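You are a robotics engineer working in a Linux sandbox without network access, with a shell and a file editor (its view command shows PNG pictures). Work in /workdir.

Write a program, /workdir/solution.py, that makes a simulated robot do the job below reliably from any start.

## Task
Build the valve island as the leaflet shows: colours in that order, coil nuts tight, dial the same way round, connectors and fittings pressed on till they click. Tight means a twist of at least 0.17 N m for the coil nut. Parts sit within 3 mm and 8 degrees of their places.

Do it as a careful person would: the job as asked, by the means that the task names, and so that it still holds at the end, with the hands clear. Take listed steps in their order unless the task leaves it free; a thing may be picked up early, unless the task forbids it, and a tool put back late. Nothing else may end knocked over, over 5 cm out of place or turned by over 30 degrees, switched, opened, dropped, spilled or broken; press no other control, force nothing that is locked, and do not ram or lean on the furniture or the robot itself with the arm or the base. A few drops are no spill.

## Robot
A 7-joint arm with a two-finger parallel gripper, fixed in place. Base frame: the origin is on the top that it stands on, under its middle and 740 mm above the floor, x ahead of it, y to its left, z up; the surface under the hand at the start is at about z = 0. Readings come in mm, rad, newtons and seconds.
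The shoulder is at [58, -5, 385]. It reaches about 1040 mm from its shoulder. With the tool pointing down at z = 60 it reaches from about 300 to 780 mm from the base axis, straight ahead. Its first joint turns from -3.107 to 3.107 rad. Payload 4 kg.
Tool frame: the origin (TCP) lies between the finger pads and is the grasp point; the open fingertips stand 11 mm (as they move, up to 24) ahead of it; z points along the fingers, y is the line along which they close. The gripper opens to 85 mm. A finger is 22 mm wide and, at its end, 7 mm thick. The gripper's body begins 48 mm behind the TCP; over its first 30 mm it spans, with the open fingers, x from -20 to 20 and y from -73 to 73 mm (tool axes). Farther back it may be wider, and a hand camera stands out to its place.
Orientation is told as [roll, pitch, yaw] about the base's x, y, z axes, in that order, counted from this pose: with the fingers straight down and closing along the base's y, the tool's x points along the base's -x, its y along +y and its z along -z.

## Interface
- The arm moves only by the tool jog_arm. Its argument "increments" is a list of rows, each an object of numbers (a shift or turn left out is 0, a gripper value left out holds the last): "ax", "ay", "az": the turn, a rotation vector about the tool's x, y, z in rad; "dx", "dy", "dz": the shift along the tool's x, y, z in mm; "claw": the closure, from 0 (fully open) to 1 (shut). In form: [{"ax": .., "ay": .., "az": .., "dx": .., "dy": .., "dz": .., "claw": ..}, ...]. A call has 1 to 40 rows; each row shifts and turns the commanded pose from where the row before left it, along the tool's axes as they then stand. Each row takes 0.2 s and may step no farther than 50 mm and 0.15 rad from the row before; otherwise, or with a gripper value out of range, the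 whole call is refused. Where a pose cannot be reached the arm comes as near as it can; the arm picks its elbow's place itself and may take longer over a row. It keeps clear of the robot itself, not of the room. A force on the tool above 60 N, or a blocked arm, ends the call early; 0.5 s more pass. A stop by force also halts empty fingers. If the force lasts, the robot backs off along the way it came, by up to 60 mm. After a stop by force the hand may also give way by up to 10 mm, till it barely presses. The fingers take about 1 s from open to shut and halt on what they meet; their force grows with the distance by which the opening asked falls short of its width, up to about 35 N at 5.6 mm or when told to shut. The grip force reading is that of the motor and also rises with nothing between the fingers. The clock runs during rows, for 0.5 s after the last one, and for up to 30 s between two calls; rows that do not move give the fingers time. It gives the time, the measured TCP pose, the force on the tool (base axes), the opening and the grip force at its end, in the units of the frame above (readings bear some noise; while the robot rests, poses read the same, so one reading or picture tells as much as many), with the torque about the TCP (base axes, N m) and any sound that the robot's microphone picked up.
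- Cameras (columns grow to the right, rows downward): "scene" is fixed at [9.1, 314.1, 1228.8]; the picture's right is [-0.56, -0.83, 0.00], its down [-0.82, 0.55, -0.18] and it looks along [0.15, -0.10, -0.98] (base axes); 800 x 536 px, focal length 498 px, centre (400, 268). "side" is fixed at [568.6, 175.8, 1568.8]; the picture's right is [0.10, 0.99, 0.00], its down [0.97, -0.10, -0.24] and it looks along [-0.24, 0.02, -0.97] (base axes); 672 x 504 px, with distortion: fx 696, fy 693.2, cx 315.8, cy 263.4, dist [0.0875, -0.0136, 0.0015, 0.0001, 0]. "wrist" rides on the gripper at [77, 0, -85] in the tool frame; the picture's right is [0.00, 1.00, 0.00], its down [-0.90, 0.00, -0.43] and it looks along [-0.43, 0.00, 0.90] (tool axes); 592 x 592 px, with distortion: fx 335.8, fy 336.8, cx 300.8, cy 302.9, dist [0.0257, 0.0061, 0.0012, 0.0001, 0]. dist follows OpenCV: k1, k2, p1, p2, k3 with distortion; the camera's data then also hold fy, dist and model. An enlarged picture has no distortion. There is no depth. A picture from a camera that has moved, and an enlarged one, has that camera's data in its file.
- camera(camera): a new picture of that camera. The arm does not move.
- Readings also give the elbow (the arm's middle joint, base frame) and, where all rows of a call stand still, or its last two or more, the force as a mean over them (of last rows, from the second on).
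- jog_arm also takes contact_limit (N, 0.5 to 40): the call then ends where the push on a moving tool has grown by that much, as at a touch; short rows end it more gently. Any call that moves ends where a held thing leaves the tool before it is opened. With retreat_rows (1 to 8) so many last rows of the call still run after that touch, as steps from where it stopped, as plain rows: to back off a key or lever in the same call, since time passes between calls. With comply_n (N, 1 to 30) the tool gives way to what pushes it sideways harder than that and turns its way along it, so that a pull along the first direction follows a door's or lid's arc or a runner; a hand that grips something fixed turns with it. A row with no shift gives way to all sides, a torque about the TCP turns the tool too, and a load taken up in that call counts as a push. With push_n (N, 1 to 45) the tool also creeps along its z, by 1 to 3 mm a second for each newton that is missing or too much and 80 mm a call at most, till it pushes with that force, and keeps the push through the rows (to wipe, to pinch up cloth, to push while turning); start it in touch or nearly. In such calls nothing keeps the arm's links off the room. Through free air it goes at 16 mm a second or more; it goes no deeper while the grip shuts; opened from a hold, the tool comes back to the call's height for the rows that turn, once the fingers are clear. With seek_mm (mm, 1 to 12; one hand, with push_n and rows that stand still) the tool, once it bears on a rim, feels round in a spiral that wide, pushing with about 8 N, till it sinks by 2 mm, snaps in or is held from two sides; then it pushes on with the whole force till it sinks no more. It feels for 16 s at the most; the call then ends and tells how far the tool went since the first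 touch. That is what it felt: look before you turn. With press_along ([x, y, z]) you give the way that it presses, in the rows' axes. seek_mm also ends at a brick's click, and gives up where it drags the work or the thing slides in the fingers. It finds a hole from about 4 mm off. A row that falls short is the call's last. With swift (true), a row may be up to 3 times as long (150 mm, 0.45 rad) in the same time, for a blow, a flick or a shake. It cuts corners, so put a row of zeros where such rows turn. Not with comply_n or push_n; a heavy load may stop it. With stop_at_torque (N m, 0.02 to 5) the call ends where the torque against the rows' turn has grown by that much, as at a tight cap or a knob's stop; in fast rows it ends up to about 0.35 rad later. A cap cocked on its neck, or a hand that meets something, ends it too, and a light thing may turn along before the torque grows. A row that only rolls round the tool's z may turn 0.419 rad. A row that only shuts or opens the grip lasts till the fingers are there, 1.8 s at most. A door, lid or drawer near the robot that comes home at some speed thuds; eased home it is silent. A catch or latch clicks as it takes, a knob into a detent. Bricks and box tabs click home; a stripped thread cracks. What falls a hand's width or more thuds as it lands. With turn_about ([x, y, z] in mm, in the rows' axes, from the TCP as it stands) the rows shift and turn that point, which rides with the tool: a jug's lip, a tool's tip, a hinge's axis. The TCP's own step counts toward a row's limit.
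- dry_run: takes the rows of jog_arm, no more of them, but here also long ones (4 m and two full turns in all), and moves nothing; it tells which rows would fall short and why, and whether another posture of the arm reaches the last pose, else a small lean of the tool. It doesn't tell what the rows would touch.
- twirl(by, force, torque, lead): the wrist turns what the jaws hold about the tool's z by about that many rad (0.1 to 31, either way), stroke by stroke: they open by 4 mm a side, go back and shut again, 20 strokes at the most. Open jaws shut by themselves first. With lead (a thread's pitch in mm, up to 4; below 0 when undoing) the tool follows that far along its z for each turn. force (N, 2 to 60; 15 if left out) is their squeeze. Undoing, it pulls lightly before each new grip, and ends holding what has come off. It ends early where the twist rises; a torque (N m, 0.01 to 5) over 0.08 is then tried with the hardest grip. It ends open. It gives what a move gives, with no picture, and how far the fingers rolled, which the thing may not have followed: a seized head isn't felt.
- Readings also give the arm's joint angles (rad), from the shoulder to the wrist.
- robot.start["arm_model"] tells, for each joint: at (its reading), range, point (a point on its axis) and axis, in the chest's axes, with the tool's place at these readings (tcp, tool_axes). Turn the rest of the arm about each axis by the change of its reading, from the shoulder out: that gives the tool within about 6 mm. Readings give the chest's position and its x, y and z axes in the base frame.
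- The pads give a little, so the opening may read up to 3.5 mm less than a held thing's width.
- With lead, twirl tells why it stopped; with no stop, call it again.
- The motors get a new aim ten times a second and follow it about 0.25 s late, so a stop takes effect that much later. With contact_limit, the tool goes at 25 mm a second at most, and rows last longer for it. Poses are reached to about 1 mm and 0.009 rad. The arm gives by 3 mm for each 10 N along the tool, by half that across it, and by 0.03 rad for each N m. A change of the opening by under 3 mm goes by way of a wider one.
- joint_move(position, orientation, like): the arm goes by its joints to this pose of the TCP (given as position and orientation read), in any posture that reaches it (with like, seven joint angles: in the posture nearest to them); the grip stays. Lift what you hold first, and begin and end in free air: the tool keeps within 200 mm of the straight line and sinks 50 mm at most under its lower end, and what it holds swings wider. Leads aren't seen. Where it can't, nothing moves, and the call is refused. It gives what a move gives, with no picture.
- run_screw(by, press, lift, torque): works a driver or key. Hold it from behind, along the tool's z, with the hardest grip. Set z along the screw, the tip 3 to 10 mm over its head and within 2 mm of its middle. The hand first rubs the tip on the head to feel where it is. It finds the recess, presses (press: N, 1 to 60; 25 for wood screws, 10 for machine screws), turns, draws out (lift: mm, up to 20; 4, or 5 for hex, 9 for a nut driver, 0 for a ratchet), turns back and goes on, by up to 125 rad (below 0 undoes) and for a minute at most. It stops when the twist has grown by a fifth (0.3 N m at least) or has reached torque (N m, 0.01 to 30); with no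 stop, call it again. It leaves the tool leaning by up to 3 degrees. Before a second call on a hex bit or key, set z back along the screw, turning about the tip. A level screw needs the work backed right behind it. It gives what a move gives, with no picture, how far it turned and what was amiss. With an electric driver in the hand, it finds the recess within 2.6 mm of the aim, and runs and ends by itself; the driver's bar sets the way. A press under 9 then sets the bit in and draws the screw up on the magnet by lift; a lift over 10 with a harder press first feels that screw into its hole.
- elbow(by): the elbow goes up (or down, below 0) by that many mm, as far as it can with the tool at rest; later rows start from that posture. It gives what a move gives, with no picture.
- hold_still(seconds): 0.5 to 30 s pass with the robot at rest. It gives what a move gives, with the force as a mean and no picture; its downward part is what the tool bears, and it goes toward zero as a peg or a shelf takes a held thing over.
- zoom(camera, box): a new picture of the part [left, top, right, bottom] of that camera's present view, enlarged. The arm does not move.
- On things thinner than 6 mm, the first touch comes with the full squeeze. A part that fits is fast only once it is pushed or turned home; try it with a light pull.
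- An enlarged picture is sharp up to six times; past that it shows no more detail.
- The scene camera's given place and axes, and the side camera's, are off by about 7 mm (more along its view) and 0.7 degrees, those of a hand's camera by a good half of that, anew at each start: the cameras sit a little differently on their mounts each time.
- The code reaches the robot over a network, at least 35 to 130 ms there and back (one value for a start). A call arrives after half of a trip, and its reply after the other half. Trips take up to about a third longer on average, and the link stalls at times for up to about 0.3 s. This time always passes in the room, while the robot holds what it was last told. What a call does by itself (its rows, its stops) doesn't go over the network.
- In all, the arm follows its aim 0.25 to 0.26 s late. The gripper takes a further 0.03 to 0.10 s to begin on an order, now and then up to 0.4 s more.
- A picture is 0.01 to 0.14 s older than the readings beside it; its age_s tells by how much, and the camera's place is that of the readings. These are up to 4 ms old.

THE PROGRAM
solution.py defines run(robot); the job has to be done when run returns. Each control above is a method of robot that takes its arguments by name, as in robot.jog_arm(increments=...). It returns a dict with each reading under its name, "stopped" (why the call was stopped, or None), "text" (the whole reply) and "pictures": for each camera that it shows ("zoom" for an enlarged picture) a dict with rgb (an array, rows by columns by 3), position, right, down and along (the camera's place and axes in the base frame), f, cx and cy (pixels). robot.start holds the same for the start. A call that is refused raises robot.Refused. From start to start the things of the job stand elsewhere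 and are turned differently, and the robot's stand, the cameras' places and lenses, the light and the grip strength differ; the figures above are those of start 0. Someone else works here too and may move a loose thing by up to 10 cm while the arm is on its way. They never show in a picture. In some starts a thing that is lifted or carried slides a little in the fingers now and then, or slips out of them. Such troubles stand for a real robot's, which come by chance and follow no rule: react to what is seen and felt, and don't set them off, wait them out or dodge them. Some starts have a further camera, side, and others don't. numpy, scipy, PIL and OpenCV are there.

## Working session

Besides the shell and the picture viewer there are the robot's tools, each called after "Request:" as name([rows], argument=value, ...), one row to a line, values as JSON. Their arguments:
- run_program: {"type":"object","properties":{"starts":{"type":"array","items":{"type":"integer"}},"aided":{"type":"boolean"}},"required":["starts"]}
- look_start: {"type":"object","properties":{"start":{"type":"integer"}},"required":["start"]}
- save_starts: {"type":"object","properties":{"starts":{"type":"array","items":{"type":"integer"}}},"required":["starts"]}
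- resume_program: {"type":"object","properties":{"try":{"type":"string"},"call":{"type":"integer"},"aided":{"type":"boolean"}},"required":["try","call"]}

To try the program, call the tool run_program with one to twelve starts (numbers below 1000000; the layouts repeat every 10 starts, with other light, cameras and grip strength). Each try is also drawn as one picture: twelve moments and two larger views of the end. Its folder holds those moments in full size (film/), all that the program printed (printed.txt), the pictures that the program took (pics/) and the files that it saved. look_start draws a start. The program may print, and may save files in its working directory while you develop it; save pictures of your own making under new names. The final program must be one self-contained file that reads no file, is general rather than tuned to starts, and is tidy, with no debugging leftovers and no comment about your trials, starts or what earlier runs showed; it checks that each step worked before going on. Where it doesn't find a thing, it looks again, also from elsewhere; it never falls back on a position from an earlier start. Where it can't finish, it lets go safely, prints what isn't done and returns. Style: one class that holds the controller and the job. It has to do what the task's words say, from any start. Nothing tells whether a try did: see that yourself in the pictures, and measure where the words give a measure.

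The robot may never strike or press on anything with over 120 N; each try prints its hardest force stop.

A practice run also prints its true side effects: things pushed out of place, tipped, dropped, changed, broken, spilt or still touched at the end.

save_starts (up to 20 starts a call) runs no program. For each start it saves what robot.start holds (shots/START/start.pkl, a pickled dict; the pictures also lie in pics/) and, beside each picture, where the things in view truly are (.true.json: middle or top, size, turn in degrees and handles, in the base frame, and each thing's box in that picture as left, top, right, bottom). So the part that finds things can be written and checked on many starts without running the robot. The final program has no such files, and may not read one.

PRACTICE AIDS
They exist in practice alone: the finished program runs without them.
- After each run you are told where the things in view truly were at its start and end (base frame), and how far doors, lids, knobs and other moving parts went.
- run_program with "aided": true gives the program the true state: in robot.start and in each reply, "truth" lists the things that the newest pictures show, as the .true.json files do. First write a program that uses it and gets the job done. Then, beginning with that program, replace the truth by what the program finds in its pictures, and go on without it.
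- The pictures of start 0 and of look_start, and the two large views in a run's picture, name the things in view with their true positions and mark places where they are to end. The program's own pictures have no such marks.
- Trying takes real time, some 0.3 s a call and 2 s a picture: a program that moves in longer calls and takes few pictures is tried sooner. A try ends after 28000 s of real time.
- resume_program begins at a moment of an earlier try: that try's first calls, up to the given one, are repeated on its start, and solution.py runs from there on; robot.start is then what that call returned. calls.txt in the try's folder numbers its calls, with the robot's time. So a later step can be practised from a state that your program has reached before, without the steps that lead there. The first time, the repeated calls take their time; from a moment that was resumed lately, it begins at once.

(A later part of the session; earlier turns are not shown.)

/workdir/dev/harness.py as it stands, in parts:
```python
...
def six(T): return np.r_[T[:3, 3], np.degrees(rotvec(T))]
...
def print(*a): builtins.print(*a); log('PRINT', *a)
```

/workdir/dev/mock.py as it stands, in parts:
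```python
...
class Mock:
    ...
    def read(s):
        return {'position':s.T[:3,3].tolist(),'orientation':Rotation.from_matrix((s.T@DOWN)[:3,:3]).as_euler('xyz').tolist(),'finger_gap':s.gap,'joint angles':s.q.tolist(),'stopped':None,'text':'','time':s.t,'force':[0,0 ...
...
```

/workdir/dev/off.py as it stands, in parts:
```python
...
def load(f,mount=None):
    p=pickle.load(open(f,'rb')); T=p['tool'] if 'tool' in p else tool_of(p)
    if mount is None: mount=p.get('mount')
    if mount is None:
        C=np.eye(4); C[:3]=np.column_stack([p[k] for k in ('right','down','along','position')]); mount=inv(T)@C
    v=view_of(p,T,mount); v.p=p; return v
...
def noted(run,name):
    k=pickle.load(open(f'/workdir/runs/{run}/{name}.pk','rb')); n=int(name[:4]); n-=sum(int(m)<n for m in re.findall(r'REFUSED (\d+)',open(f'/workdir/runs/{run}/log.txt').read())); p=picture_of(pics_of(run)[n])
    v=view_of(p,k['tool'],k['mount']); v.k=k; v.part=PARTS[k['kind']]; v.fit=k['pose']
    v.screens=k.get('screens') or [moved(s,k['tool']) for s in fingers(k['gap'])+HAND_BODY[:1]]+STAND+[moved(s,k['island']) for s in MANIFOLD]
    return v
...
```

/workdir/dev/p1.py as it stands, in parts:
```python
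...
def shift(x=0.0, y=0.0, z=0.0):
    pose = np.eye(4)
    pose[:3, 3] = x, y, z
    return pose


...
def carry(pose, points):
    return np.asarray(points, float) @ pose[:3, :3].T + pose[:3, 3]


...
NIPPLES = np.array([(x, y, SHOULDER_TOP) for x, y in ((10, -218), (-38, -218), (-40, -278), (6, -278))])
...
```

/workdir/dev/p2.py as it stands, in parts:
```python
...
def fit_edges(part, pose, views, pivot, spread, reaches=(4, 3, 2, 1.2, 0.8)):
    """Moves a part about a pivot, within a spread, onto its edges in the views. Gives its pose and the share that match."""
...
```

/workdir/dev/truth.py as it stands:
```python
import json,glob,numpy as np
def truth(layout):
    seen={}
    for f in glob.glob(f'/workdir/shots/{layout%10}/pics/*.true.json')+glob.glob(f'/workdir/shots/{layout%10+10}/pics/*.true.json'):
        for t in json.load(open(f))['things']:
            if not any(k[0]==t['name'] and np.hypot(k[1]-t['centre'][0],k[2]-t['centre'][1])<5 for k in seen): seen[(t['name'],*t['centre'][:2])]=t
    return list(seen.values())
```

Request:
run_program(starts=[50,51,52,53,54,55,56,57,58,59])

```text
start 50: the program ran to its end; ended at 2026 s after 1012 calls; force stops 0; side effects: none; picture: runs/024_start50/film.png
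truly, at the start (base frame, mm): valve body middle [174.0, 583.0, 12.0], turned 109.0 degrees; solenoid coil middle [76.0, 306.0, 15.0], turned -141.0 degrees; valve body middle [519.0, 460.0, 12.0], turned -158.0 degrees; solenoid coil middle [365.0, 431.0, 15.0], turned -114.0 degrees; valve body middle [306.0, 654.0, 12.0], turned 171.0 degrees; solenoid coil middle [218.0, 440.0, 15.0], turned -40.0 degrees; valve body middle [373.0, 524.0, 12.0], turned -28.0 degrees; solenoid coil middle [424.0, 684.0, 15.0], turned 15.0 degrees; coil nut middle [379.0, -239.0, 7.0], turned 104.0 degrees; coil connector middle [178.0, 146.0, 13.0], turned -12.0 degrees; coil nut middle [489.0, -114.0, 7.0], turned -155.0 degrees; coil connector middle [68.0, -192.0, 13.0], turned 30.0 degrees; coil nut middle [222.0, -257.0, 7.0], turned 163.0 degrees; coil connector middle [407.0, -49.0, 13.0], turned -68.0 degrees; coil nut middle [322.0, -290.0, 7.0], turned 68.0 degrees; coil connector middle [157.0, -175.0, 13.0], turned 78.0 degrees
truly, at the end (base frame, mm): valve body middle [287.0, 310.0, 50.0], turned -90.0 degrees; solenoid coil middle [287.0, 310.0, 77.0], turned -90.0 degrees; valve body middle [287.0, 256.0, 50.0], turned -90.0 degrees; solenoid coil middle [287.0, 256.0, 77.0], turned -90.0 degrees; valve body middle [287.0, 202.0, 50.0], turned -90.0 degrees; solenoid coil middle [287.0, 202.0, 77.0], turned -90.0 degrees; valve body middle [287.0, 148.0, 50.0], turned -90.0 degrees; solenoid coil middle [287.0, 148.0, 77.0], turned -90.0 degrees; coil nut middle [302.0, 256.0, 99.0], turned 119.0 degrees; coil connector middle [266.0, 310.0, 89.0], turned -90.0 degrees; coil nut middle [302.0, 310.0, 99.0], turned -173.0 degrees; coil connector middle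 [265.0, 148.0, 89.0], turned -90.0 degrees; coil nut middle [302.0, 202.0, 99.0], turned -152.0 degrees; coil connector middle [265.0, 256.0, 90.0], turned -90.0 degrees; coil nut middle [302.0, 148.0, 99.0], turned 97.0 degrees; coil connector middle [265.0, 202.0, 89.0], turned -90.0 degrees
The valve island is built.

start 51: the program ran to its end; ended at 2098 s after 1035 calls; force stops 0; side effects: none; picture: runs/024_start51/film.png
truly, at the start (base frame, mm): valve body middle [373.0, 597.0, 12.0], turned 51.0 degrees; solenoid coil middle [477.0, 467.0, 15.0], turned 96.0 degrees; valve body middle [271.0, 647.0, 12.0], turned -174.0 degrees; solenoid coil middle [250.0, 409.0, 15.0], turned -45.0 degrees; valve body middle [133.0, 429.0, 12.0], turned -152.0 degrees; solenoid coil middle [317.0, 323.0, 15.0], turned 85.0 degrees; valve body middle [413.0, 178.0, 12.0], turned 111.0 degrees; solenoid coil middle [369.0, 438.0, 15.0], turned 76.0 degrees; coil nut middle [168.0, -311.0, 7.0], turned -113.0 degrees; coil connector middle [463.0, -438.0, 13.0], turned -63.0 degrees; coil nut middle [447.0, -222.0, 7.0], turned 135.0 degrees; coil connector middle [448.0, 3.0, 13.0], turned -91.0 degrees; coil nut middle [260.0, -196.0, 7.0], turned 133.0 degrees; coil connector middle [385.0, -266.0, 13.0], turned 114.0 degrees; coil nut middle [376.0, -324.0, 7.0], turned -31.0 degrees; coil connector middle [147.0, -501.0, 13.0], turned -95.0 degrees
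truly, at the end (base frame, mm): valve body middle [287.0, 210.0, 50.0], turned -90.0 degrees; solenoid coil middle [287.0, 48.0, 77.0], turned -90.0 degrees; valve body middle [287.0, 156.0, 50.0], turned 90.0 degrees; solenoid coil middle [287.0, 156.0, 77.0], turned -90.0 degrees; valve body middle [287.0, 102.0, 50.0], turned -90.0 degrees; solenoid coil middle [287.0, 210.0, 77.0], turned -90.0 degrees; valve body middle [287.0, 48.0, 50.0], turned -90.0 degrees; solenoid coil middle [287.0, 101.0, 77.0], turned -90.0 degrees; coil nut middle [302.0, 48.0, 99.0], turned -55.0 degrees; coil connector middle [657.0, -193.0, 15.0], turned -70.0 degrees; coil nut middle [302.0, 156.0, 99.0], turned 150.0 degrees; coil connector middle [266.0, 210.0, 89.0], turned -90.0 degrees; coil nut middle [302.0, 210.0, 99.0], turned -150.0 degrees; coil connector middle [265.0, 156.0, 89.0], turned -90.0 degrees; coil nut middle [302.0, 102.0, 99.0], turned 0.0 degrees; coil connector middle [147.0, -501.0, 13.0], turned -95.0 degrees
red body: it slipped out of the fingers
connector: it slipped out of the fingers
connector: it slipped out of the fingers
connector: the hand cannot get at it
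connector: the hand cannot get at it
connector: the hand cannot get at it
connector: the hand cannot get at it
connector: the hand cannot get at it
connector: the hand cannot get at it
connector: the hand cannot get at it
connector: the hand cannot get at it
connector: the hand cannot get at it
Stopped: the hand cannot get at it. Not mounted: connector, connector, silencer, silencer, cap, gauge.

start 52: the program ran to its end; ended at 2159 s after 1143 calls; force stops 0; side effects: none; picture: runs/024_start52/film.png
truly, at the start (base frame, mm): valve body middle [136.0, 571.0, 12.0], turned -140.0 degrees; solenoid coil middle [377.0, 400.0, 15.0], turned -92.0 degrees; valve body middle [375.0, 488.0, 12.0], turned 57.0 degrees; solenoid coil middle [179.0, 403.0, 15.0], turned 6.0 degrees; valve body middle [208.0, 649.0, 12.0], turned -83.0 degrees; solenoid coil middle [559.0, 639.0, 15.0], turned 104.0 degrees; valve body middle [529.0, 447.0, 12.0], turned -50.0 degrees; solenoid coil middle [386.0, 197.0, 15.0], turned 72.0 degrees; coil nut middle [250.0, -146.0, 7.0], turned -127.0 degrees; coil connector middle [363.0, -226.0, 13.0], turned 16.0 degrees; coil nut middle [456.0, -272.0, 7.0], turned -129.0 degrees; coil connector middle [546.0, -243.0, 13.0], turned -93.0 degrees; coil nut middle [250.0, -208.0, 7.0], turned -76.0 degrees; coil connector middle [378.0, 108.0, 13.0], turned -3.0 degrees; coil nut middle [115.0, -276.0, 7.0], turned -43.0 degrees; coil connector middle [145.0, -33.0, 13.0], turned -30.0 degrees
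truly, at the end (base frame, mm): valve body middle [288.0, 310.0, 50.0], turned -90.0 degrees; solenoid coil middle [287.0, 256.0, 77.0], turned -90.0 degrees; valve body middle [288.0, 256.0, 50.0], turned -90.0 degrees; solenoid coil middle [287.0, 202.0, 77.0], turned -90.0 degrees; valve body middle [288.0, 202.0, 50.0], turned -90.0 degrees; solenoid coil middle [287.0, 148.0, 77.0], turned -90.0 degrees; valve body middle [287.0, 148.0, 50.0], turned -90.0 degrees; solenoid coil middle [288.0, 310.0, 77.0], turned -90.0 degrees; coil nut middle [302.0, 310.0, 99.0], turned -153.0 degrees; coil connector middle [265.0, 202.0, 89.0], turned -90.0 degrees; coil nut middle [302.0, 148.0, 99.0], turned -119.0 degrees; coil connector middle [265.0, 148.0, 89.0], turned -90.0 degrees; coil nut middle [302.0, 256.0, 99.0], turned -48.0 degrees; coil connector middle [264.0, 256.0, 89.0], turned -91.0 degrees; coil nut middle [302.0, 202.0, 99.0], turned 14.0 degrees; coil connector middle [266.0, 310.0, 90.0], turned -90.0 degrees
The valve island is built.

start 53: the program ran to its end; ended at 1901 s after 978 calls; force stops 0; side effects: none; picture: runs/024_start53/film.png
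truly, at the start (base frame, mm): valve body middle [199.0, 392.0, 12.0], turned 133.0 degrees; solenoid coil middle [247.0, 291.0, 15.0], turned -74.0 degrees; valve body middle [386.0, 63.0, 12.0], turned -42.0 degrees; solenoid coil middle [192.0, 71.0, 15.0], turned -175.0 degrees; valve body middle [133.0, 248.0, 12.0], turned 173.0 degrees; solenoid coil middle [406.0, -101.0, 15.0], turned 147.0 degrees; valve body middle [343.0, 189.0, 12.0], turned 43.0 degrees; solenoid coil middle [458.0, 361.0, 15.0], turned 20.0 degrees; coil nut middle [421.0, -223.0, 7.0], turned -54.0 degrees; coil connector middle [395.0, -313.0, 13.0], turned 6.0 degrees; coil nut middle [163.0, -497.0, 7.0], turned 102.0 degrees; coil connector middle [384.0, -559.0, 13.0], turned 138.0 degrees; coil nut middle [160.0, -290.0, 7.0], turned -49.0 degrees; coil connector middle [333.0, -383.0, 13.0], turned -111.0 degrees; coil nut middle [470.0, -392.0, 7.0], turned 23.0 degrees; coil connector middle [323.0, -638.0, 13.0], turned 3.0 degrees
truly, at the end (base frame, mm): valve body middle [287.0, 10.0, 50.0], turned -90.0 degrees; solenoid coil middle [287.0, 10.0, 77.0], turned -90.0 degrees; valve body middle [287.0, -44.0, 50.0], turned -90.0 degrees; solenoid coil middle [287.0, -44.0, 77.0], turned -90.0 degrees; valve body middle [287.0, -98.0, 50.0], turned -90.0 degrees; solenoid coil middle [287.0, -152.0, 77.0], turned -90.0 degrees; valve body middle [286.0, -152.0, 50.0], turned -90.0 degrees; solenoid coil middle [287.0, -99.0, 77.0], turned -90.0 degrees; coil nut middle [302.0, 10.0, 99.0], turned -39.0 degrees; coil connector middle [265.0, 10.0, 89.0], turned -91.0 degrees; coil nut middle [302.0, -152.0, 99.0], turned 160.0 degrees; coil connector middle [265.0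, -152.0, 90.0], turned -90.0 degrees; coil nut middle [302.0, -44.0, 99.0], turned 10.0 degrees; coil connector middle [265.0, -44.0, 90.0], turned -90.0 degrees; coil nut middle [302.0, -98.0, 99.0], turned 82.0 degrees; coil connector middle [265.0, -99.0, 89.0], turned -90.0 degrees
The valve island is built.

start 54: the program ran to its end; ended at 1902 s after 1004 calls; force stops 0; side effects: none; picture: runs/024_start54/film.png
truly, at the start (base frame, mm): valve body middle [241.0, 381.0, 12.0], turned 27.0 degrees; solenoid coil middle [158.0, 293.0, 15.0], turned 79.0 degrees; valve body middle [410.0, 257.0, 12.0], turned -167.0 degrees; solenoid coil middle [145.0, 473.0, 15.0], turned 73.0 degrees; valve body middle [281.0, 530.0, 12.0], turned 16.0 degrees; solenoid coil middle [396.0, 421.0, 15.0], turned -159.0 degrees; valve body middle [505.0, 519.0, 12.0], turned -171.0 degrees; solenoid coil middle [335.0, 334.0, 15.0], turned 125.0 degrees; coil nut middle [390.0, -33.0, 7.0], turned 97.0 degrees; coil connector middle [573.0, -219.0, 13.0], turned -54.0 degrees; coil nut middle [383.0, -116.0, 7.0], turned 163.0 degrees; coil connector middle [388.0, 42.0, 13.0], turned 74.0 degrees; coil nut middle [173.0, -309.0, 7.0], turned -89.0 degrees; coil connector middle [558.0, -371.0, 13.0], turned 129.0 degrees; coil nut middle [262.0, -377.0, 7.0], turned 36.0 degrees; coil connector middle [381.0, -193.0, 13.0], turned -61.0 degrees
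truly, at the end (base frame, mm): valve body middle [287.0, 210.0, 50.0], turned -90.0 degrees; solenoid coil middle [287.0, 210.0, 77.0], turned -90.0 degrees; valve body middle [288.0, 156.0, 50.0], turned -90.0 degrees; solenoid coil middle [287.0, 48.0, 77.0], turned -90.0 degrees; valve body middle [288.0, 102.0, 50.0], turned -90.0 degrees; solenoid coil middle [287.0, 102.0, 77.0], turned -90.0 degrees; valve body middle [288.0, 48.0, 50.0], turned -90.0 degrees; solenoid coil middle [287.0, 156.0, 77.0], turned -90.0 degrees; coil nut middle [302.0, 210.0, 99.0], turned 86.0 degrees; coil connector middle [265.0, 102.0, 90.0], turned -89.0 degrees; coil nut middle [302.0, 156.0, 99.0], turned 162.0 degrees; coil connector middle [265.0, 210.0, 90.0], turned -90.0 degrees; coil nut middle [302.0, 102.0, 99.0], turned -59.0 degrees; coil connector middle [265.0, 48.0, 89.0], turned -90.0 degrees; coil nut middle [302.0, 48.0, 99.0], turned 81.0 degrees; coil connector middle [265.0, 156.0, 89.0], turned -90.0 degrees
The valve island is built.

start 55: the program ran to its end; ended at 1897 s after 1015 calls; force stops 0; side effects: none; picture: runs/024_start55/film.png
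truly, at the start (base frame, mm): valve body middle [111.0, 525.0, 12.0], turned -78.0 degrees; solenoid coil middle [246.0, 516.0, 15.0], turned 9.0 degrees; valve body middle [373.0, 409.0, 12.0], turned -42.0 degrees; solenoid coil middle [482.0, 501.0, 15.0], turned -155.0 degrees; valve body middle [443.0, 257.0, 12.0], turned 31.0 degrees; solenoid coil middle [370.0, 75.0, 15.0], turned -175.0 degrees; valve body middle [14.0, 363.0, 12.0], turned -31.0 degrees; solenoid coil middle [247.0, 383.0, 15.0], turned 119.0 degrees; coil nut middle [325.0, -459.0, 7.0], turned -172.0 degrees; coil connector middle [254.0, -219.0, 13.0], turned -6.0 degrees; coil nut middle [209.0, -127.0, 7.0], turned 149.0 degrees; coil connector middle [503.0, -484.0, 13.0], turned -65.0 degrees; coil nut middle [388.0, -392.0, 7.0], turned 132.0 degrees; coil connector middle [159.0, -431.0, 13.0], turned 176.0 degrees; coil nut middle [307.0, -235.0, 7.0], turned -35.0 degrees; coil connector middle [363.0, -256.0, 13.0], turned -24.0 degrees
truly, at the end (base frame, mm): valve body middle [288.0, 160.0, 50.0], turned -90.0 degrees; solenoid coil middle [287.0, 52.0, 77.0], turned -90.0 degrees; valve body middle [288.0, 106.0, 50.0], turned -90.0 degrees; solenoid coil middle [287.0, -3.0, 77.0], turned -90.0 degrees; valve body middle [287.0, 52.0, 50.0], turned -90.0 degrees; solenoid coil middle [288.0, 160.0, 77.0], turned -90.0 degrees; valve body middle [287.0, -2.0, 50.0], turned -90.0 degrees; solenoid coil middle [288.0, 106.0, 77.0], turned -90.0 degrees; coil nut middle [302.0, 52.0, 99.0], turned -121.0 degrees; coil connector middle [266.0, 160.0, 89.0], turned -90.0 degrees; coil nut middle [302.0, 106.0, 99.0], turned 149.0 degrees; coil connector middle [265.0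, -3.0, 89.0], turned -91.0 degrees; coil nut middle [302.0, -2.0, 99.0], turned 160.0 degrees; coil connector middle [265.0, 52.0, 89.0], turned -90.0 degrees; coil nut middle [302.0, 160.0, 99.0], turned -4.0 degrees; coil connector middle [266.0, 106.0, 90.0], turned -91.0 degrees
The valve island is built.

start 56: the program ran to its end; ended at 1962 s after 1013 calls; force stops 0; side effects: none; picture: runs/024_start56/film.png
truly, at the start (base frame, mm): valve body middle [155.0, 518.0, 12.0], turned 129.0 degrees; solenoid coil middle [406.0, -20.0, 15.0], turned 84.0 degrees; valve body middle [407.0, 92.0, 12.0], turned 61.0 degrees; solenoid coil middle [91.0, 242.0, 15.0], turned -50.0 degrees; valve body middle [308.0, 442.0, 12.0], turned 64.0 degrees; solenoid coil middle [198.0, 370.0, 15.0], turned 116.0 degrees; valve body middle [609.0, 272.0, 12.0], turned 83.0 degrees; solenoid coil middle [321.0, 235.0, 15.0], turned 156.0 degrees; coil nut middle [363.0, -359.0, 7.0], turned 140.0 degrees; coil connector middle [415.0, -358.0, 13.0], turned 48.0 degrees; coil nut middle [153.0, -183.0, 7.0], turned 18.0 degrees; coil connector middle [514.0, -409.0, 13.0], turned -101.0 degrees; coil nut middle [273.0, -453.0, 7.0], turned 111.0 degrees; coil connector middle [111.0, -326.0, 13.0], turned -68.0 degrees; coil nut middle [120.0, -390.0, 7.0], turned 85.0 degrees; coil connector middle [409.0, -482.0, 13.0], turned -124.0 degrees
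truly, at the end (base frame, mm): valve body middle [287.0, 110.0, 50.0], turned -90.0 degrees; solenoid coil middle [287.0, 110.0, 77.0], turned -90.0 degrees; valve body middle [287.0, 55.0, 50.0], turned -90.0 degrees; solenoid coil middle [287.0, 2.0, 77.0], turned -90.0 degrees; valve body middle [287.0, 2.0, 50.0], turned -90.0 degrees; solenoid coil middle [287.0, -53.0, 77.0], turned -90.0 degrees; valve body middle [287.0, -52.0, 50.0], turned -90.0 degrees; solenoid coil middle [287.0, 56.0, 77.0], turned -90.0 degrees; coil nut middle [302.0, -52.0, 99.0], turned 170.0 degrees; coil connector middle [265.0, 110.0, 89.0], turned -90.0 degrees; coil nut middle [302.0, 110.0, 99.0], turned -1.0 degrees; coil connector middle [265.0, 2.0, 89.0], turned -90.0 degrees; coil nut middle [302.0, 2.0, 99.0], turned 153.0 degrees; coil connector middle [265.0, 56.0, 89.0], turned -90.0 degrees; coil nut middle [302.0, 56.0, 99.0], turned 146.0 degrees; coil connector middle [265.0, -53.0, 89.0], turned -90.0 degrees
coil: it is no longer where it was seen
The valve island is built.

start 57: the program ran to its end; ended at 2137 s after 1103 calls; force stops 0; side effects: none; picture: runs/024_start57/film.png
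truly, at the start (base frame, mm): valve body middle [162.0, 608.0, 12.0], turned -40.0 degrees; solenoid coil middle [185.0, 409.0, 15.0], turned 160.0 degrees; valve body middle [159.0, 249.0, 12.0], turned 24.0 degrees; solenoid coil middle [290.0, 680.0, 15.0], turned -114.0 degrees; valve body middle [403.0, 611.0, 12.0], turned -95.0 degrees; solenoid coil middle [455.0, 536.0, 15.0], turned 6.0 degrees; valve body middle [322.0, 496.0, 12.0], turned -61.0 degrees; solenoid coil middle [428.0, 345.0, 15.0], turned 174.0 degrees; coil nut middle [258.0, -221.0, 7.0], turned -125.0 degrees; coil connector middle [416.0, 270.0, 13.0], turned -79.0 degrees; coil nut middle [278.0, -103.0, 7.0], turned -59.0 degrees; coil connector middle [505.0, -252.0, 13.0], turned -35.0 degrees; coil nut middle [567.0, -105.0, 7.0], turned 120.0 degrees; coil connector middle [286.0, -166.0, 13.0], turned -115.0 degrees; coil nut middle [347.0, -225.0, 7.0], turned 31.0 degrees; coil connector middle [456.0, -134.0, 13.0], turned -157.0 degrees
truly, at the end (base frame, mm): valve body middle [287.0, 310.0, 50.0], turned -90.0 degrees; solenoid coil middle [287.0, 256.0, 77.0], turned -90.0 degrees; valve body middle [287.0, 256.0, 50.0], turned -90.0 degrees; solenoid coil middle [287.0, 148.0, 77.0], turned -90.0 degrees; valve body middle [287.0, 202.0, 50.0], turned -90.0 degrees; solenoid coil middle [287.0, 202.0, 77.0], turned -90.0 degrees; valve body middle [287.0, 148.0, 50.0], turned -90.0 degrees; solenoid coil middle [287.0, 310.0, 77.0], turned -90.0 degrees; coil nut middle [302.0, 202.0, 99.0], turned -96.0 degrees; coil connector middle [265.0, 310.0, 90.0], turned -90.0 degrees; coil nut middle [302.0, 310.0, 99.0], turned -75.0 degrees; coil connector middle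 [265.0, 148.0, 89.0], turned -90.0 degrees; coil nut middle [302.0, 256.0, 99.0], turned -137.0 degrees; coil connector middle [265.0, 256.0, 89.0], turned -90.0 degrees; coil nut middle [302.0, 148.0, 99.0], turned 58.0 degrees; coil connector middle [265.0, 202.0, 90.0], turned -90.0 degrees
coil: it slipped out of the fingers
coil: there is no free way for the arm
The valve island is built.

start 58: the program ran to its end; ended at 3014 s after 1870 calls; force stops 0; side effects: none; picture: runs/024_start58/film.png
truly, at the start (base frame, mm): valve body middle [533.0, 447.0, 12.0], turned -149.0 degrees; solenoid coil middle [428.0, 115.0, 15.0], turned -41.0 degrees; valve body middle [441.0, 368.0, 12.0], turned 60.0 degrees; solenoid coil middle [184.0, 300.0, 15.0], turned 132.0 degrees; valve body middle [157.0, 395.0, 12.0], turned -52.0 degrees; solenoid coil middle [331.0, 503.0, 15.0], turned -7.0 degrees; valve body middle [299.0, 399.0, 12.0], turned 153.0 degrees; solenoid coil middle [361.0, 651.0, 15.0], turned -120.0 degrees; coil nut middle [122.0, -268.0, 7.0], turned 59.0 degrees; coil connector middle [373.0, -252.0, 13.0], turned -126.0 degrees; coil nut middle [397.0, -162.0, 7.0], turned -177.0 degrees; coil connector middle [393.0, -90.0, 13.0], turned 155.0 degrees; coil nut middle [452.0, -377.0, 7.0], turned -173.0 degrees; coil connector middle [293.0, -254.0, 13.0], turned -143.0 degrees; coil nut middle [466.0, -292.0, 7.0], turned -116.0 degrees; coil connector middle [43.0, -171.0, 13.0], turned 125.0 degrees
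truly, at the end (base frame, mm): valve body middle [287.0, 210.0, 50.0], turned -90.0 degrees; solenoid coil middle [287.0, 210.0, 77.0], turned -90.0 degrees; valve body middle [287.0, 156.0, 50.0], turned -90.0 degrees; solenoid coil middle [287.0, 156.0, 77.0], turned -90.0 degrees; valve body middle [287.0, 102.0, 50.0], turned -90.0 degrees; solenoid coil middle [287.0, 102.0, 77.0], turned -90.0 degrees; valve body middle [287.0, 48.0, 50.0], turned -90.0 degrees; solenoid coil middle [287.0, 48.0, 77.0], turned -90.0 degrees; coil nut middle [302.0, 156.0, 99.0], turned 119.0 degrees; coil connector middle [265.0, 48.0, 89.0], turned -91.0 degrees; coil nut middle [302.0, 210.0, 99.0], turned -162.0 degrees; coil connector middle [266.0, 210.0, 89.0], turned -91.0 degrees; coil nut middle [302.0, 48.0, 99.0], turned -145.0 degrees; coil connector middle [265.0, 103.0, 90.0], turned -90.0 degrees; coil nut middle [302.0, 102.0, 99.0], turned -102.0 degrees; coil connector middle [266.0, 156.0, 90.0], turned -91.0 degrees
gauge: it is not seen in its seat
gauge: it is not to be found
gauge: it is not to be found
gauge: it is not to be found
gauge: it is not to be found
gauge: it is not to be found
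gauge: it is not to be found
gauge: it is not to be found
gauge: it is not to be found
gauge: it is not to be found
Stopped: it is not to be found. Not mounted: gauge.

start 59: the program ran to its end; ended at 3279 s after 2007 calls; force stops 0; side effects: none; picture: runs/024_start59/film.png
truly, at the start (base frame, mm): valve body middle [346.0, 618.0, 12.0], turned 134.0 degrees; solenoid coil middle [462.0, 420.0, 15.0], turned -31.0 degrees; valve body middle [191.0, 603.0, 12.0], turned -13.0 degrees; solenoid coil middle [142.0, 379.0, 15.0], turned 120.0 degrees; valve body middle [262.0, 424.0, 12.0], turned 8.0 degrees; solenoid coil middle [320.0, 429.0, 15.0], turned -5.0 degrees; valve body middle [542.0, 514.0, 12.0], turned 60.0 degrees; solenoid coil middle [314.0, 527.0, 15.0], turned -29.0 degrees; coil nut middle [63.0, -276.0, 7.0], turned 16.0 degrees; coil connector middle [179.0, 148.0, 13.0], turned -128.0 degrees; coil nut middle [402.0, 211.0, 7.0], turned 124.0 degrees; coil connector middle [141.0, -70.0, 13.0], turned 22.0 degrees; coil nut middle [424.0, -118.0, 7.0], turned -134.0 degrees; coil connector middle [310.0, -277.0, 13.0], turned -102.0 degrees; coil nut middle [321.0, -87.0, 7.0], turned -91.0 degrees; coil connector middle [383.0, 9.0, 13.0], turned -9.0 degrees
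truly, at the end (base frame, mm): valve body middle [288.0, 310.0, 50.0], turned -90.0 degrees; solenoid coil middle [287.0, 202.0, 77.0], turned -90.0 degrees; valve body middle [287.0, 256.0, 50.0], turned -90.0 degrees; solenoid coil middle [287.0, 310.0, 77.0], turned -90.0 degrees; valve body middle [288.0, 202.0, 50.0], turned -90.0 degrees; solenoid coil middle [287.0, 256.0, 77.0], turned -89.0 degrees; valve body middle [288.0, 148.0, 50.0], turned -90.0 degrees; solenoid coil middle [288.0, 148.0, 77.0], turned -90.0 degrees; coil nut middle [302.0, 148.0, 99.0], turned 89.0 degrees; coil connector middle [266.0, 148.0, 90.0], turned -89.0 degrees; coil nut middle [302.0, 310.0, 99.0], turned 60.0 degrees; coil connector middle [265.0, 310.0, 89.0], turned -90.0 degrees; coil nut middle [302.0, 202.0, 99.0], turned -137.0 degrees; coil connector middle [265.0, 202.0, 89.0], turned -90.0 degrees; coil nut middle [302.0, 256.0, 99.0], turned -91.0 degrees; coil connector middle [265.0, 256.0, 89.0], turned -90.0 degrees
coil: it is no longer where it was seen
cap: it is not seen in its seat
cap: it is not to be found
cap: it is not to be found
cap: it is not to be found
cap: it is not to be found
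cap: it is not to be found
cap: it is not to be found
cap: it is not to be found
cap: it is not to be found
cap: it is not to be found
Stopped: it is not to be found. Not mounted: cap, gauge.
```

```bash
cd /workdir && cat dev/v.py && cat dev/lg.sh && for s in 58 59; do echo "== $s"; grep -n -A3 -B12 "not seen in its seat" runs/024_start$s/log.txt | cut -c1-250; done
```

```text
exec(open('/workdir/dev/off.py').read())
items=[a.split(':') for a in sys.argv[2:]]; ims=[]
for run,n in items:
    run=run if '_' in run else '023_start'+run
    v=noted(run,n); ims.append(draw(v,v.part,v.fit,f'{run[-2:]} {n} {v.k["share"]:.2f}'))
grid(ims,int(sys.argv[1]),400)
#!/bin/bash
# lg.sh dir pattern before after : compact log view
grep -E -B${3:-5} -A${4:-5} -m${5:-1} "$2" /workdir/runs/$1/log.txt | sed -E 's/ T \[[^]]*\]//; s/ +/ /g; s/, /,/g; s/contact_limit/cl/; s/the force on the tool changed by as much as was aske/TOUCH/' | cut -c1-${W:-230}
== 58
1036-click 0.39464116136811356 [1.1, -0.2, 2.2]
1037-   967 jog_arm 1  t 1836.8 [307.6, -68.0, 78.3] [0.0, 0.002, 2.875] F [0.2, 0.4, -0.4] T [0.02, -0.01, 0.01] gap 38.0 21.6 q [-0.27, 0.72, -0.0, 2.49, -0.01, -0.07, 0.02]   
1038-fastened True 0.4 [0.2, 0.4, -0.4]
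1039-   968 jog_arm 1  t 1837.8 [307.5, -68.0, 78.2] [0.0, 0.002, 2.875] F [0.4, -0.3, -0.4] T [-0.01, 0.0, -0.03] gap 45.6 0.0 q [-0.27, 0.72, -0.0, 2.49, -0.01, -0.07, 0.02]   
1040-   969 jog_arm 4  t 1839.1 [307.0, -68.1, 127.8] [0.0, 0.002, 2.875] F [0.0, 0.7, -0.7] T [-0.02, -0.01, -0.02] gap 45.6 0.0 q [-0.27, 0.52, 0.0, 2.48, -0.01, 0.14, 0.02]   
1041-   970 hold_still 0 {'seconds': 0.5} t 1840.2 [307.0, -67.9, 127.6] [0.0, 0.002, 2.875] F [0.0, -0.3, 0.6] T [0.04, -0.02, 0.02] gap 45.6 0.1 q [-0.27, 0.53, 0.0, 2.47, -0.01, 0.14, 0.02]   
1042-seated [ 0.04  0.06 -2.82  0.    0.   -2.35] 0.71
1043-   972 joint_move 0  t 1848.7 [300.3, -90.1, 145.1] [0.327, -0.023, -0.277] F [0.3, -0.1, -0.6] T [-0.01, -0.02, -0.02] gap 45.6 0.0 q [-1.06, 0.59, -0.44, 2.4, -0.22, 0.32, -2.53] dq 0.11  
1044-   973 jog_arm 1  t 1850.0 [300.4, -90.1, 145.2] [0.32, -0.016, -0.277] F [0.7, -0.2, 0.8] T [0.0, -0.02, 0.0] gap 85.2 0.0 q [-1.05, 0.59, -0.43, 2.39, -0.21, 0.32, -2.54]   
1045-   974 hold_still 0 {'seconds': 0.5} t 1851.1 [300.4, -90.0, 145.1] [0.32, -0.016, -0.277] F [0.5, 0.8, 1.3] T [0.01, -0.06, 0.02] gap 85.2 0.1 q [-1.05, 0.59, -0.43, 2.39, -0.21, 0.32, -2.54]   
1046-   975 hold_still 0 {'seconds': 0.5} t 1852.1 [300.4, -90.1, 145.1] [0.32, -0.016, -0.277] F [0.3, 0.2, -0.6] T [0.02, 0.01, -0.01] gap 85.2 0.1 q [-1.05, 0.59, -0.43, 2.39, -0.21, 0.32, -2.54]   
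1047-seated [ 0.04 -0.01  3.16  0.    0.    1.77] 0.63
1048:PRINT gauge: it is not seen in its seat
1049-   977 joint_move 0  t 1856.2 [320.9, 201.2, 230.3] [0.021, -0.274, 2.288] F [-0.6, -0.5, 0.1] T [0.0, 0.02, -0.01] gap 85.2 0.1 q [-0.14, 0.5, -0.75, 2.07, 0.1, 0.76, -1.48] dq 0.04  
1050-   978 joint_move 0  t 1860.2 [67.9, 380.2, 350.0] [-0.001, -0.003, -1.592] F [0.3, -0.7, -0.8] T [0.03, 0.02, 0.04] gap 85.2 0.0 q [0.83, 0.38, -0.97, 1.76, 0.34, 1.18, -0.35] dq 0.03  
1051-   979 hold_still 0 {'seconds': 0.5} t 1861.3 [68.1, 380.1, 349.8] [-0.003, -0.003, -1.593] F [0.1, 0.2, -0.2] T [0.03, -0.02, -0.02] gap 85.2 0.1 q [0.83, 0.38, -0.97, 1.76, 0.34, 1.18, -0.35]   
== 59
1093-click 0.27364367421637326 [-2.2, -1.0, 0.8]
1094-   1022 jog_arm 1  t 1948.1 [266.4, 32.9, 73.7] [-0.003, -0.166, -2.868] F [-0.1, 0.6, 0.3] T [0.0, -0.03, 0.02] gap 22.2 35.8 q [0.18, 0.75, 0.02, 2.48, 0.04, 0.08, 0.07]   
1095-fastened True 0.3 [-0.1, 0.6, 0.3]
1096-   1023 jog_arm 1  t 1949.6 [266.4, 32.9, 73.7] [-0.003, -0.166, -2.868] F [0.3, 0.8, 0.3] T [0.01, 0.01, 0.03] gap 30.9 0.0 q [0.18, 0.75, 0.02, 2.48, 0.04, 0.08, 0.07]   
1097-   1024 jog_arm 4  t 1951.0 [265.3, 32.5, 124.7] [-0.003, -0.164, -2.868] F [0.3, 0.3, -0.7] T [0.03, 0.04, -0.01] gap 30.9 0.1 q [0.18, 0.56, 0.01, 2.47, 0.04, 0.28, 0.07]   
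1098-   1025 hold_still 0 {'seconds': 0.5} t 1952.0 [265.2, 32.5, 124.3] [-0.003, -0.166, -2.868] F [-0.8, -0.7, -0.7] T [0.03, 0.03, 0.03] gap 30.9 0.0 q [0.18, 0.56, 0.01, 2.47, 0.04, 0.28, 0.07]   
1099-seated [-0.    0.02  2.63  0.    0.   -0.  ] 0.53
1100-   1027 joint_move 0  t 1960.2 [270.4, 44.0, 136.8] [-0.192, 0.111, -0.12] F [0.8, -0.7, 0.2] T [0.0, 0.02, -0.02] gap 30.9 0.0 q [0.47, 0.53, 0.13, 2.43, 0.14, 0.37, 2.54] dq 0.08  
1101-   1028 jog_arm 1  t 1961.8 [270.4, 44.0, 136.8] [-0.19, 0.111, -0.12] F [-0.6, -0.2, -1.0] T [-0.02, -0.01, 0.01] gap 85.2 0.2 q [0.47, 0.53, 0.13, 2.43, 0.14, 0.37, 2.54]   
1102-   1029 hold_still 0 {'seconds': 0.5} t 1962.8 [270.4, 44.0, 136.8] [-0.19, 0.111, -0.12] F [0.2, -0.6, 0.3] T [0.01, -0.01, -0.02] gap 85.2 0.0 q [0.47, 0.53, 0.13, 2.43, 0.14, 0.37, 2.54]   
1103-   1030 hold_still 0 {'seconds': 0.5} t 1963.9 [270.4, 44.0, 136.8] [-0.19, 0.111, -0.12] F [0.4, -0.6, -0.3] T [0.0, 0.0, 0.0] gap 85.2 0.2 q [0.47, 0.53, 0.13, 2.43, 0.14, 0.37, 2.54]   
1104-seated [-0.03 -0.03 -4.39  0.    0.   -0.  ] 0.63
1105:PRINT cap: it is not seen in its seat
1106-   1032 joint_move 0  t 1965.3 [270.5, 44.0, 169.7] [-0.19, 0.111, -0.12] F [0.0, 0.1, -0.5] T [0.02, 0.02, -0.01] gap 85.2 0.0 q [0.46, 0.41, 0.12, 2.41, 0.15, 0.52, 2.55] dq 0.00  
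1107-   1033 joint_move 0  t 1970.2 [237.7, 247.9, 228.7] [-0.131, -0.056, -0.805] F [-0.5, 0.4, 0.3] T [0.0, -0.02, 0.0] gap 85.2 0.2 q [0.65, 0.4, -0.42, 2.08, 0.24, 0.85, 1.11] dq 0.02  
1108-   1034 joint_move 0  t 1975.1 [68.3, 380.0, 349.9] [-0.001, 0.0, -1.59] F [-1.0, 0.2, -0.2] T [-0.01, -0.03, -0.01] gap 85.2 0.0 q [0.84, 0.38, -0.95, 1.76, 0.33, 1.18, -0.34] dq 0.05  
```

View /workdir/runs/024_start58/film.png

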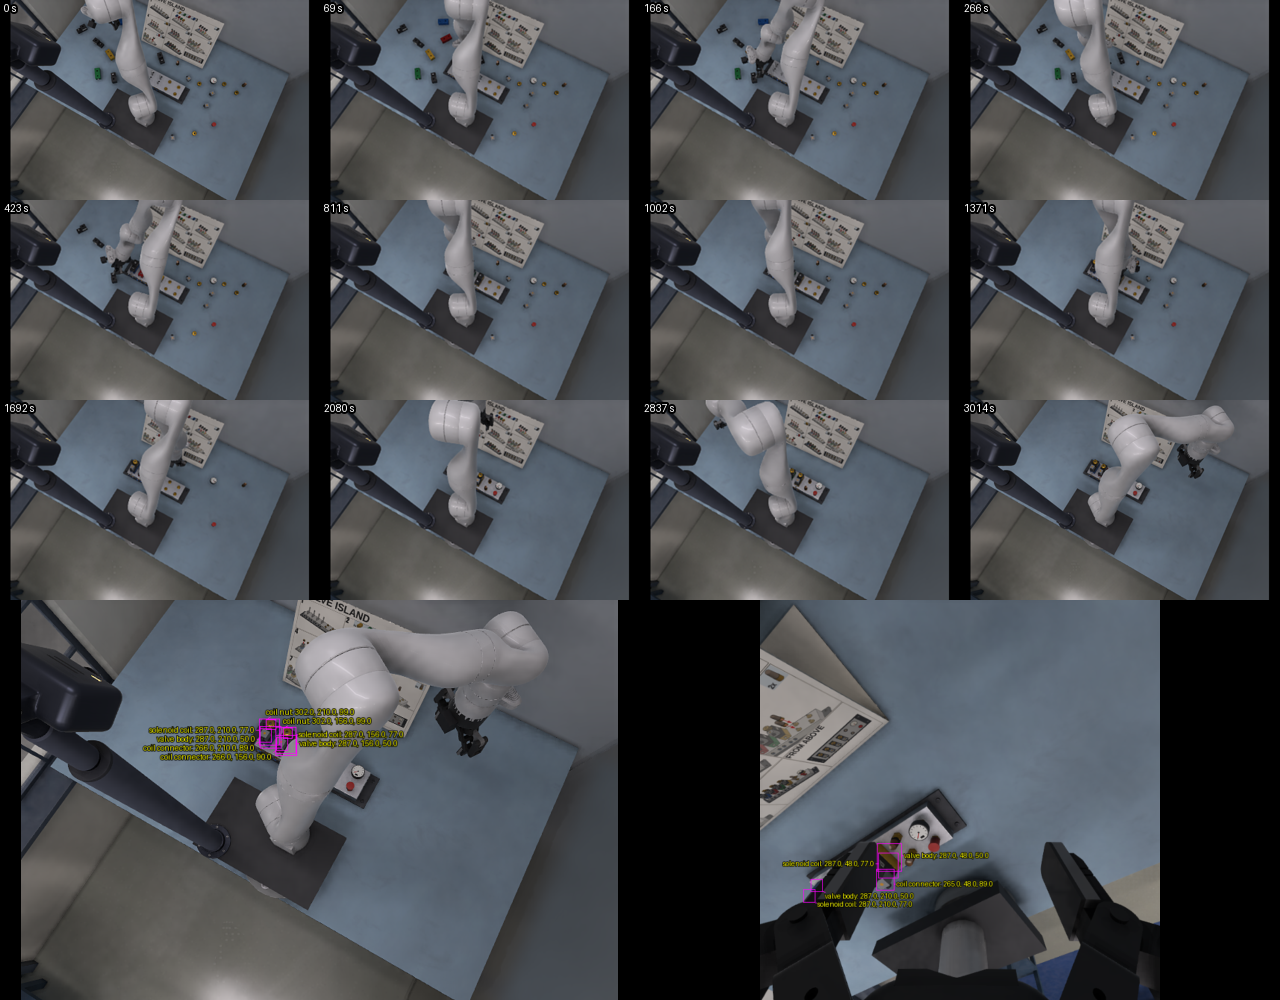

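```bash
cd /workdir && cat dev/off.py && cat > /tmp/seat.py <<'E'
exec(open('/workdir/dev/off.py').read())
import glob,os
for s in range(50,60):
    run=f'024_start{s}'
    for f in sorted(glob.glob(f'/workdir/runs/{run}/*d.pk')):
        n=os.path.basename(f)[:-3]
        k=pickle.load(open(f,'rb'))
        if k['kind'] not in ('silencer','cap','gauge'): continue
        v=noted(run,n)
        isl=k['island']
        loc=carry(inv(isl),v.fit[:3,3]); nip=NIPPLES[np.argmin(norm(NIPPLES-loc,axis=1))]
        seat=isl@shift(*nip)
        p,sh=fit_edges(v.part,seat,[v],seat,(3,3,0.05,0,0,0.1*(k['kind']=='gauge')))
        p2,sh2=fit_edges(v.part,seat,[v],seat,(3,3,3,0,0,0.1*(k['kind']=='gauge')))
        print(s,n,k['kind'][:3],nip[:2],'z-only',round(loc[2]-nip[2],1),round(k['share'],2),'| xy',six(inv(seat)@p)[[0,1,5]].round(1),round(sh,2),'| xyz',six(inv(seat)@p2)[[0,1,2]].round(1),round(sh2,2))
E
python3 /tmp/seat.py
```

```text
import sys,pickle,glob,time
sys.path.insert(0,'/workdir/dev')
exec(open('/workdir/dev/p1.py').read()+open('/workdir/dev/p2.py').read())
from truth import truth
np.set_printoptions(precision=2, suppress=True, linewidth=220)
def tool_of(p):
    T=shift(*p['tcp']); T[:3,:3]=Rotation.from_euler('xyz',p['ori']).as_matrix(); return T@DOWN
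def load(f,mount=None):
    p=pickle.load(open(f,'rb')); T=p['tool'] if 'tool' in p else tool_of(p)
    if mount is None: mount=p.get('mount')
    if mount is None:
        C=np.eye(4); C[:3]=np.column_stack([p[k] for k in ('right','down','along','position')]); mount=inv(T)@C
    v=view_of(p,T,mount); v.p=p; return v
def bgr(v,g=0.7): return np.ascontiguousarray((255*(np.clip(np.exp(v.tone)-6,0,255)/255)**g).astype(np.uint8)[...,::-1])
def grid(ims,cols,size,out='/tmp/m.png'):
    ims=[cv2.resize(i,(size,int(size*i.shape[0]/i.shape[1])),interpolation=cv2.INTER_AREA) for i in ims]
    while len(ims)%cols: ims.append(np.zeros_like(ims[0]))
    cv2.imwrite(out,np.vstack([np.hstack(ims[i:i+cols]) for i in range(0,len(ims),cols)]))
import re
def calibrated(run,name):
    L=open(f'{run}/log.txt').read(); m=re.search(r'calibrated \d+ \[(.*?)\] \[(.*?)\] \[(.*?)\]',L)
    p=pickle.load(open(f'{run}/{name}.pkl','rb'))
    if not m: return load(f'{run}/{name}.pkl')
    x=np.r_[np.array(m[1].split(),float),np.array(m[2].split(),float)/1000]; I=np.array(m[3].split(),float)
    v=load(f'{run}/{name}.pkl',p['mount']@nudge(x)); v.p['island']=flat(I[0],I[1],np.radians(I[5])); return v

import json,os
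def pics_of(run):
    run='/workdir/runs/'+run
    calls=[int(l.split()[0]) for l in open(run+'/calls.txt') if l.split()[3] in('camera','zoom')]
    files=sorted([f for f in glob.glob(run+'/pics/*.png') if not os.path.basename(f).startswith('000_')],key=lambda f:int(os.path.basename(f).split('_')[0]))
    assert len(calls)==len(files),(len(calls),len(files))
    return dict(zip(calls,files))
def picture_of(f):
    p=json.load(open(f[:-4]+'.json')); p['rgb']=cv2.imread(f)[...,::-1]; return p
def noted(run,name):
    k=pickle.load(open(f'/workdir/runs/{run}/{name}.pk','rb')); n=int(name[:4]); n-=sum(int(m)<n for m in re.findall(r'REFUSED (\d+)',open(f'/workdir/runs/{run}/log.txt').read())); p=picture_of(pics_of(run)[n])
    v=view_of(p,k['tool'],k['mount']); v.k=k; v.part=PARTS[k['kind']]; v.fit=k['pose']
    v.screens=k.get('screens') or [moved(s,k['tool']) for s in fingers(k['gap'])+HAND_BODY[:1]]+STAND+[moved(s,k['island']) for s in MANIFOLD]
    return v
def draw(v,part=None,pose=None,text=''):
    im=bgr(v,0.6)
    if part is not None:
        for u in project(v,shown_edges(part,pose,v)[0]): cv2.circle(im,(int(round(u[0])),int(round(u[1]))),1,(0,255,0),-1)
    cv2.putText(im,text,(5,30),0,1,(0,255,255),2); return im
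MOUNT0=frame([0,1,0],[-0.9,0,-0.4359],[-0.4359,0,0.9],[77,0,-85])
def raw_view(f):
    p=picture_of(f); C=frame(*[p[k] for k in ('right','down','along','position')])
    u,_,w=np.linalg.svd(C[:3,:3]); C[:3,:3]=u@w
    return view_of(p,C@inv(MOUNT0),MOUNT0)Traceback (most recent call last):
  File "/tmp/seat.py", line 15, in <module>
    print(s,n,k['kind'][:3],nip[:2],'z-only',round(loc[2]-nip[2],1),round(k['share'],2),'| xy',six(inv(seat)@p)[[0,1,5]].round(1),round(sh,2),'| xyz',six(inv(seat)@p2)[[0,1,2]].round(1),round(sh2,2))
                                                                                               ^^^
NameError: name 'six' is not defined
```

```bash
cd /workdir && echo "
def six(T): return np.r_[T[:3, 3], np.degrees(rotvec(T))]" >> dev/off.py && python3 /tmp/seat.py; grep -h "^calibrated" runs/024_start5?/log.txt
```

```text
50 0906d sil [  10. -218.] z-only 1.0 0.8 | xy [ 0.1 -0.7  0. ] 0.84 | xyz [ 0.1 -0.5  0.2] 0.85
50 0934d sil [ -38. -218.] z-only 1.0 0.83 | xy [-0.2 -0.7  0. ] 0.86 | xyz [-0.2 -0.6  0.1] 0.85
50 0965d cap [ -40. -278.] z-only 0.8 0.69 | xy [-0.5 -0.5  0. ] 0.84 | xyz [-0.6 -0.5 -0.1] 0.84
50 1011d gau [   6. -278.] z-only 0.1 0.84 | xy [-0.  -0.3  0.2] 0.88 | xyz [-0.1 -0.3 -0.2] 0.88
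52 1048d sil [  10. -218.] z-only 0.8 0.59 | xy [ 0.6 -0.6  0. ] 0.84 | xyz [ 0.6 -0.5  0.2] 0.84
52 1078d sil [ -38. -218.] z-only 0.8 0.45 | xy [ 0.7 -0.9  0. ] 0.86 | xyz [ 0.8 -0.8  0.3] 0.86
52 1112d cap [ -40. -278.] z-only -0.1 0.61 | xy [ 0.4 -0.6  0. ] 0.85 | xyz [ 0.3 -0.6 -0.2] 0.83
52 1142d gau [   6. -278.] z-only -1.0 0.83 | xy [ 0.6 -0.2  0.2] 0.88 | xyz [ 0.6 -0.2 -0.1] 0.88
53 0897d sil [  10. -218.] z-only -0.0 0.71 | xy [0.4 0.3 0. ] 0.84 | xyz [0.5 0.2 0.3] 0.85
53 0923d sil [ -38. -218.] z-only 1.0 0.77 | xy [0.1 0.6 0. ] 0.83 | xyz [ 0.1  1.  -0.6] 0.85
53 0950d cap [ -40. -278.] z-only 0.1 0.8 | xy [0.2 0.1 0. ] 0.87 | xyz [ 0.3 -0.   0.3] 0.88
53 0977d gau [   6. -278.] z-only -1.0 0.8 | xy [ 0.6 -0.   0.2] 0.86 | xyz [ 0.4  0.1 -0.4] 0.87
54 0918d sil [  10. -218.] z-only 1.5 0.69 | xy [-0.8  0.1  0. ] 0.86 | xyz [-0.6 -0.1  0.5] 0.86
54 0946d sil [ -38. -218.] z-only 1.5 0.71 | xy [-1.   0.7  0. ] 0.88 | xyz [-0.9  0.6  0.3] 0.88
54 0975d cap [ -40. -278.] z-only 1.5 0.81 | xy [-1.2  0.5  0. ] 0.82 | xyz [-1.2  0.5 -0. ] 0.82
54 1003d gau [   6. -278.] z-only 1.9 0.65 | xy [-1.1 -0.2  0.2] 0.88 | xyz [-1.1 -0.2  0.1] 0.88
55 0922d sil [  10. -218.] z-only 0.7 0.66 | xy [0.2 0.6 0. ] 0.87 | xyz [0.4 0.3 0.7] 0.88
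55 0951d sil [ -38. -218.] z-only 0.6 0.68 | xy [0.2 0.7 0. ] 0.88 | xyz [0.3 0.5 0.3] 0.87
55 0986d cap [ -40. -278.] z-only 0.1 0.81 | xy [0.  0.1 0. ] 0.83 | xyz [0.  0.1 0. ] 0.83
55 1014d gau [   6. -278.] z-only -0.8 0.87 | xy [0.5 0.  0.1] 0.89 | xyz [ 0.4  0.  -0.1] 0.89
56 0929d sil [  10. -218.] z-only 0.5 0.86 | xy [-0.1  0.3 -0. ] 0.85 | xyz [0.1 0.1 0.4] 0.85
56 0955d sil [ -38. -218.] z-only 0.9 0.85 | xy [-0.2  0.5 -0. ] 0.85 | xyz [-0.2  0.4  0.3] 0.86
56 0984d cap [ -40. -278.] z-only 0.7 0.85 | xy [-0.3  0.1 -0. ] 0.85 | xyz [ 0.  -0.2  0.9] 0.87
56 1012d gau [   6. -278.] z-only 0.3 0.9 | xy [-0.1 -0.1  0. ] 0.9 | xyz [-0.1 -0.1  0.1] 0.9
57 1016d sil [  10. -218.] z-only 0.4 0.55 | xy [ 0.7 -0.4 -0. ] 0.85 | xyz [ 0.7 -0.4  0.1] 0.84
57 1044d sil [ -38. -218.] z-only 0.8 0.53 | xy [ 0.4 -0.8 -0. ] 0.86 | xyz [ 0.4 -0.8  0.1] 0.86
57 1074d cap [ -40. -278.] z-only 0.0 0.66 | xy [ 0.2 -0.4 -0. ] 0.85 | xyz [ 0.1 -0.5 -0.2] 0.85
57 1102d gau [   6. -278.] z-only -1.5 0.85 | xy [ 0.9 -0.   0.2] 0.87 | xyz [ 0.7 -0.  -0.4] 0.87
58 0887d sil [  10. -218.] z-only -0.4 0.42 | xy [0.9 0.4 0. ] 0.86 | xyz [ 0.7  0.6 -0.4] 0.86
58 0915d sil [ -38. -218.] z-only 0.0 0.55 | xy [0.7 0.4 0. ] 0.88 | xyz [ 0.6  0.5 -0.1] 0.88
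58 0944d cap [ -40. -278.] z-only -1.5 0.81 | xy [ 1.  -0.3  0. ] 0.84 | xyz [ 0.7 -0.2 -0.5] 0.84
58 0971d gau [   6. -278.] z-only -2.8 0.71 | xy [1.6 0.1 0.3] 0.89 | xyz [ 1.5  0.2 -0.2] 0.89
58 0976d gau [   6. -278.] z-only 3.2 0.63 | xy [1.8 0.2 0.2] 0.89 | xyz [ 1.9  0.2 -0.2] 0.9
59 0967d sil [  10. -218.] z-only 1.8 0.54 | xy [-1.7 -0.6 -0. ] 0.86 | xyz [-1.7 -0.8 -0.3] 0.86
59 0995d sil [ -38. -218.] z-only 1.7 0.51 | xy [-1.8 -0.2 -0. ] 0.89 | xyz [-1.8 -0.2 -0. ] 0.88
59 1026d cap [ -40. -278.] z-only 2.6 0.53 | xy [-2.6  0.3 -0. ] 0.84 | xyz [-2.1  0.4  0.8] 0.86
59 1031d cap [ -40. -278.] z-only -4.4 0.63 | xy [-2.1  0.6 -0. ] 0.87 | xyz [-2.2  0.7  0.4] 0.87
calibrated 47 [ 5.16 -0.54  1.25] [ 1.77  2.98 -8.87] [301.91 310.09   0.     0.     0.     0.02] 0.06262331336016658
calibrated 53 [-2.95 -0.7  -1.  ] [ 4.32 -4.99 -6.98] [301.95 210.03   0.     0.     0.     0.08] 0.08144682253169222
calibrated 55 [ 1.47 -1.07 -3.44] [-2.13 -7.26  0.42] [302.59 310.     0.     0.     0.    -0.33] 0.06860404502557138
calibrated 52 [-2.05 -3.27  1.43] [-3.94 -3.3   3.03] [302.2    9.86   0.     0.     0.    -0.16] 0.05288588739808375
calibrated 54 [-1.11 -0.44  2.7 ] [ 5.06  4.51 -4.02] [301.66 209.98   0.     0.     0.     0.28] 0.07869407340493062
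calibrated 54 [1.02 0.44 4.63] [ 2.41  2.7  -7.55] [302.39 159.89   0.     0.     0.    -0.26] 0.047874731436754026
calibrated 52 [-0.35  3.57  6.85] [-4.19 -7.28  3.7 ] [302.09 109.93   0.     0.     0.    -0.05] 0.068075186485407
calibrated 53 [ 3.28  0.   -8.29] [ 0.76  3.   -2.64] [302.36 310.03   0.     0.     0.    -0.23] 0.06778733228948153
calibrated 54 [1.26 2.06 1.07] [-1.84 -5.73  7.42] [302.68 209.92   0.     0.     0.    -0.46] 0.09815079739517268
calibrated 30 [0.65 5.14 3.02] [ -9.92   5.23 -13.92] [301.23 309.96   0.     0.     0.     0.6 ] 0.05775579149759125
```

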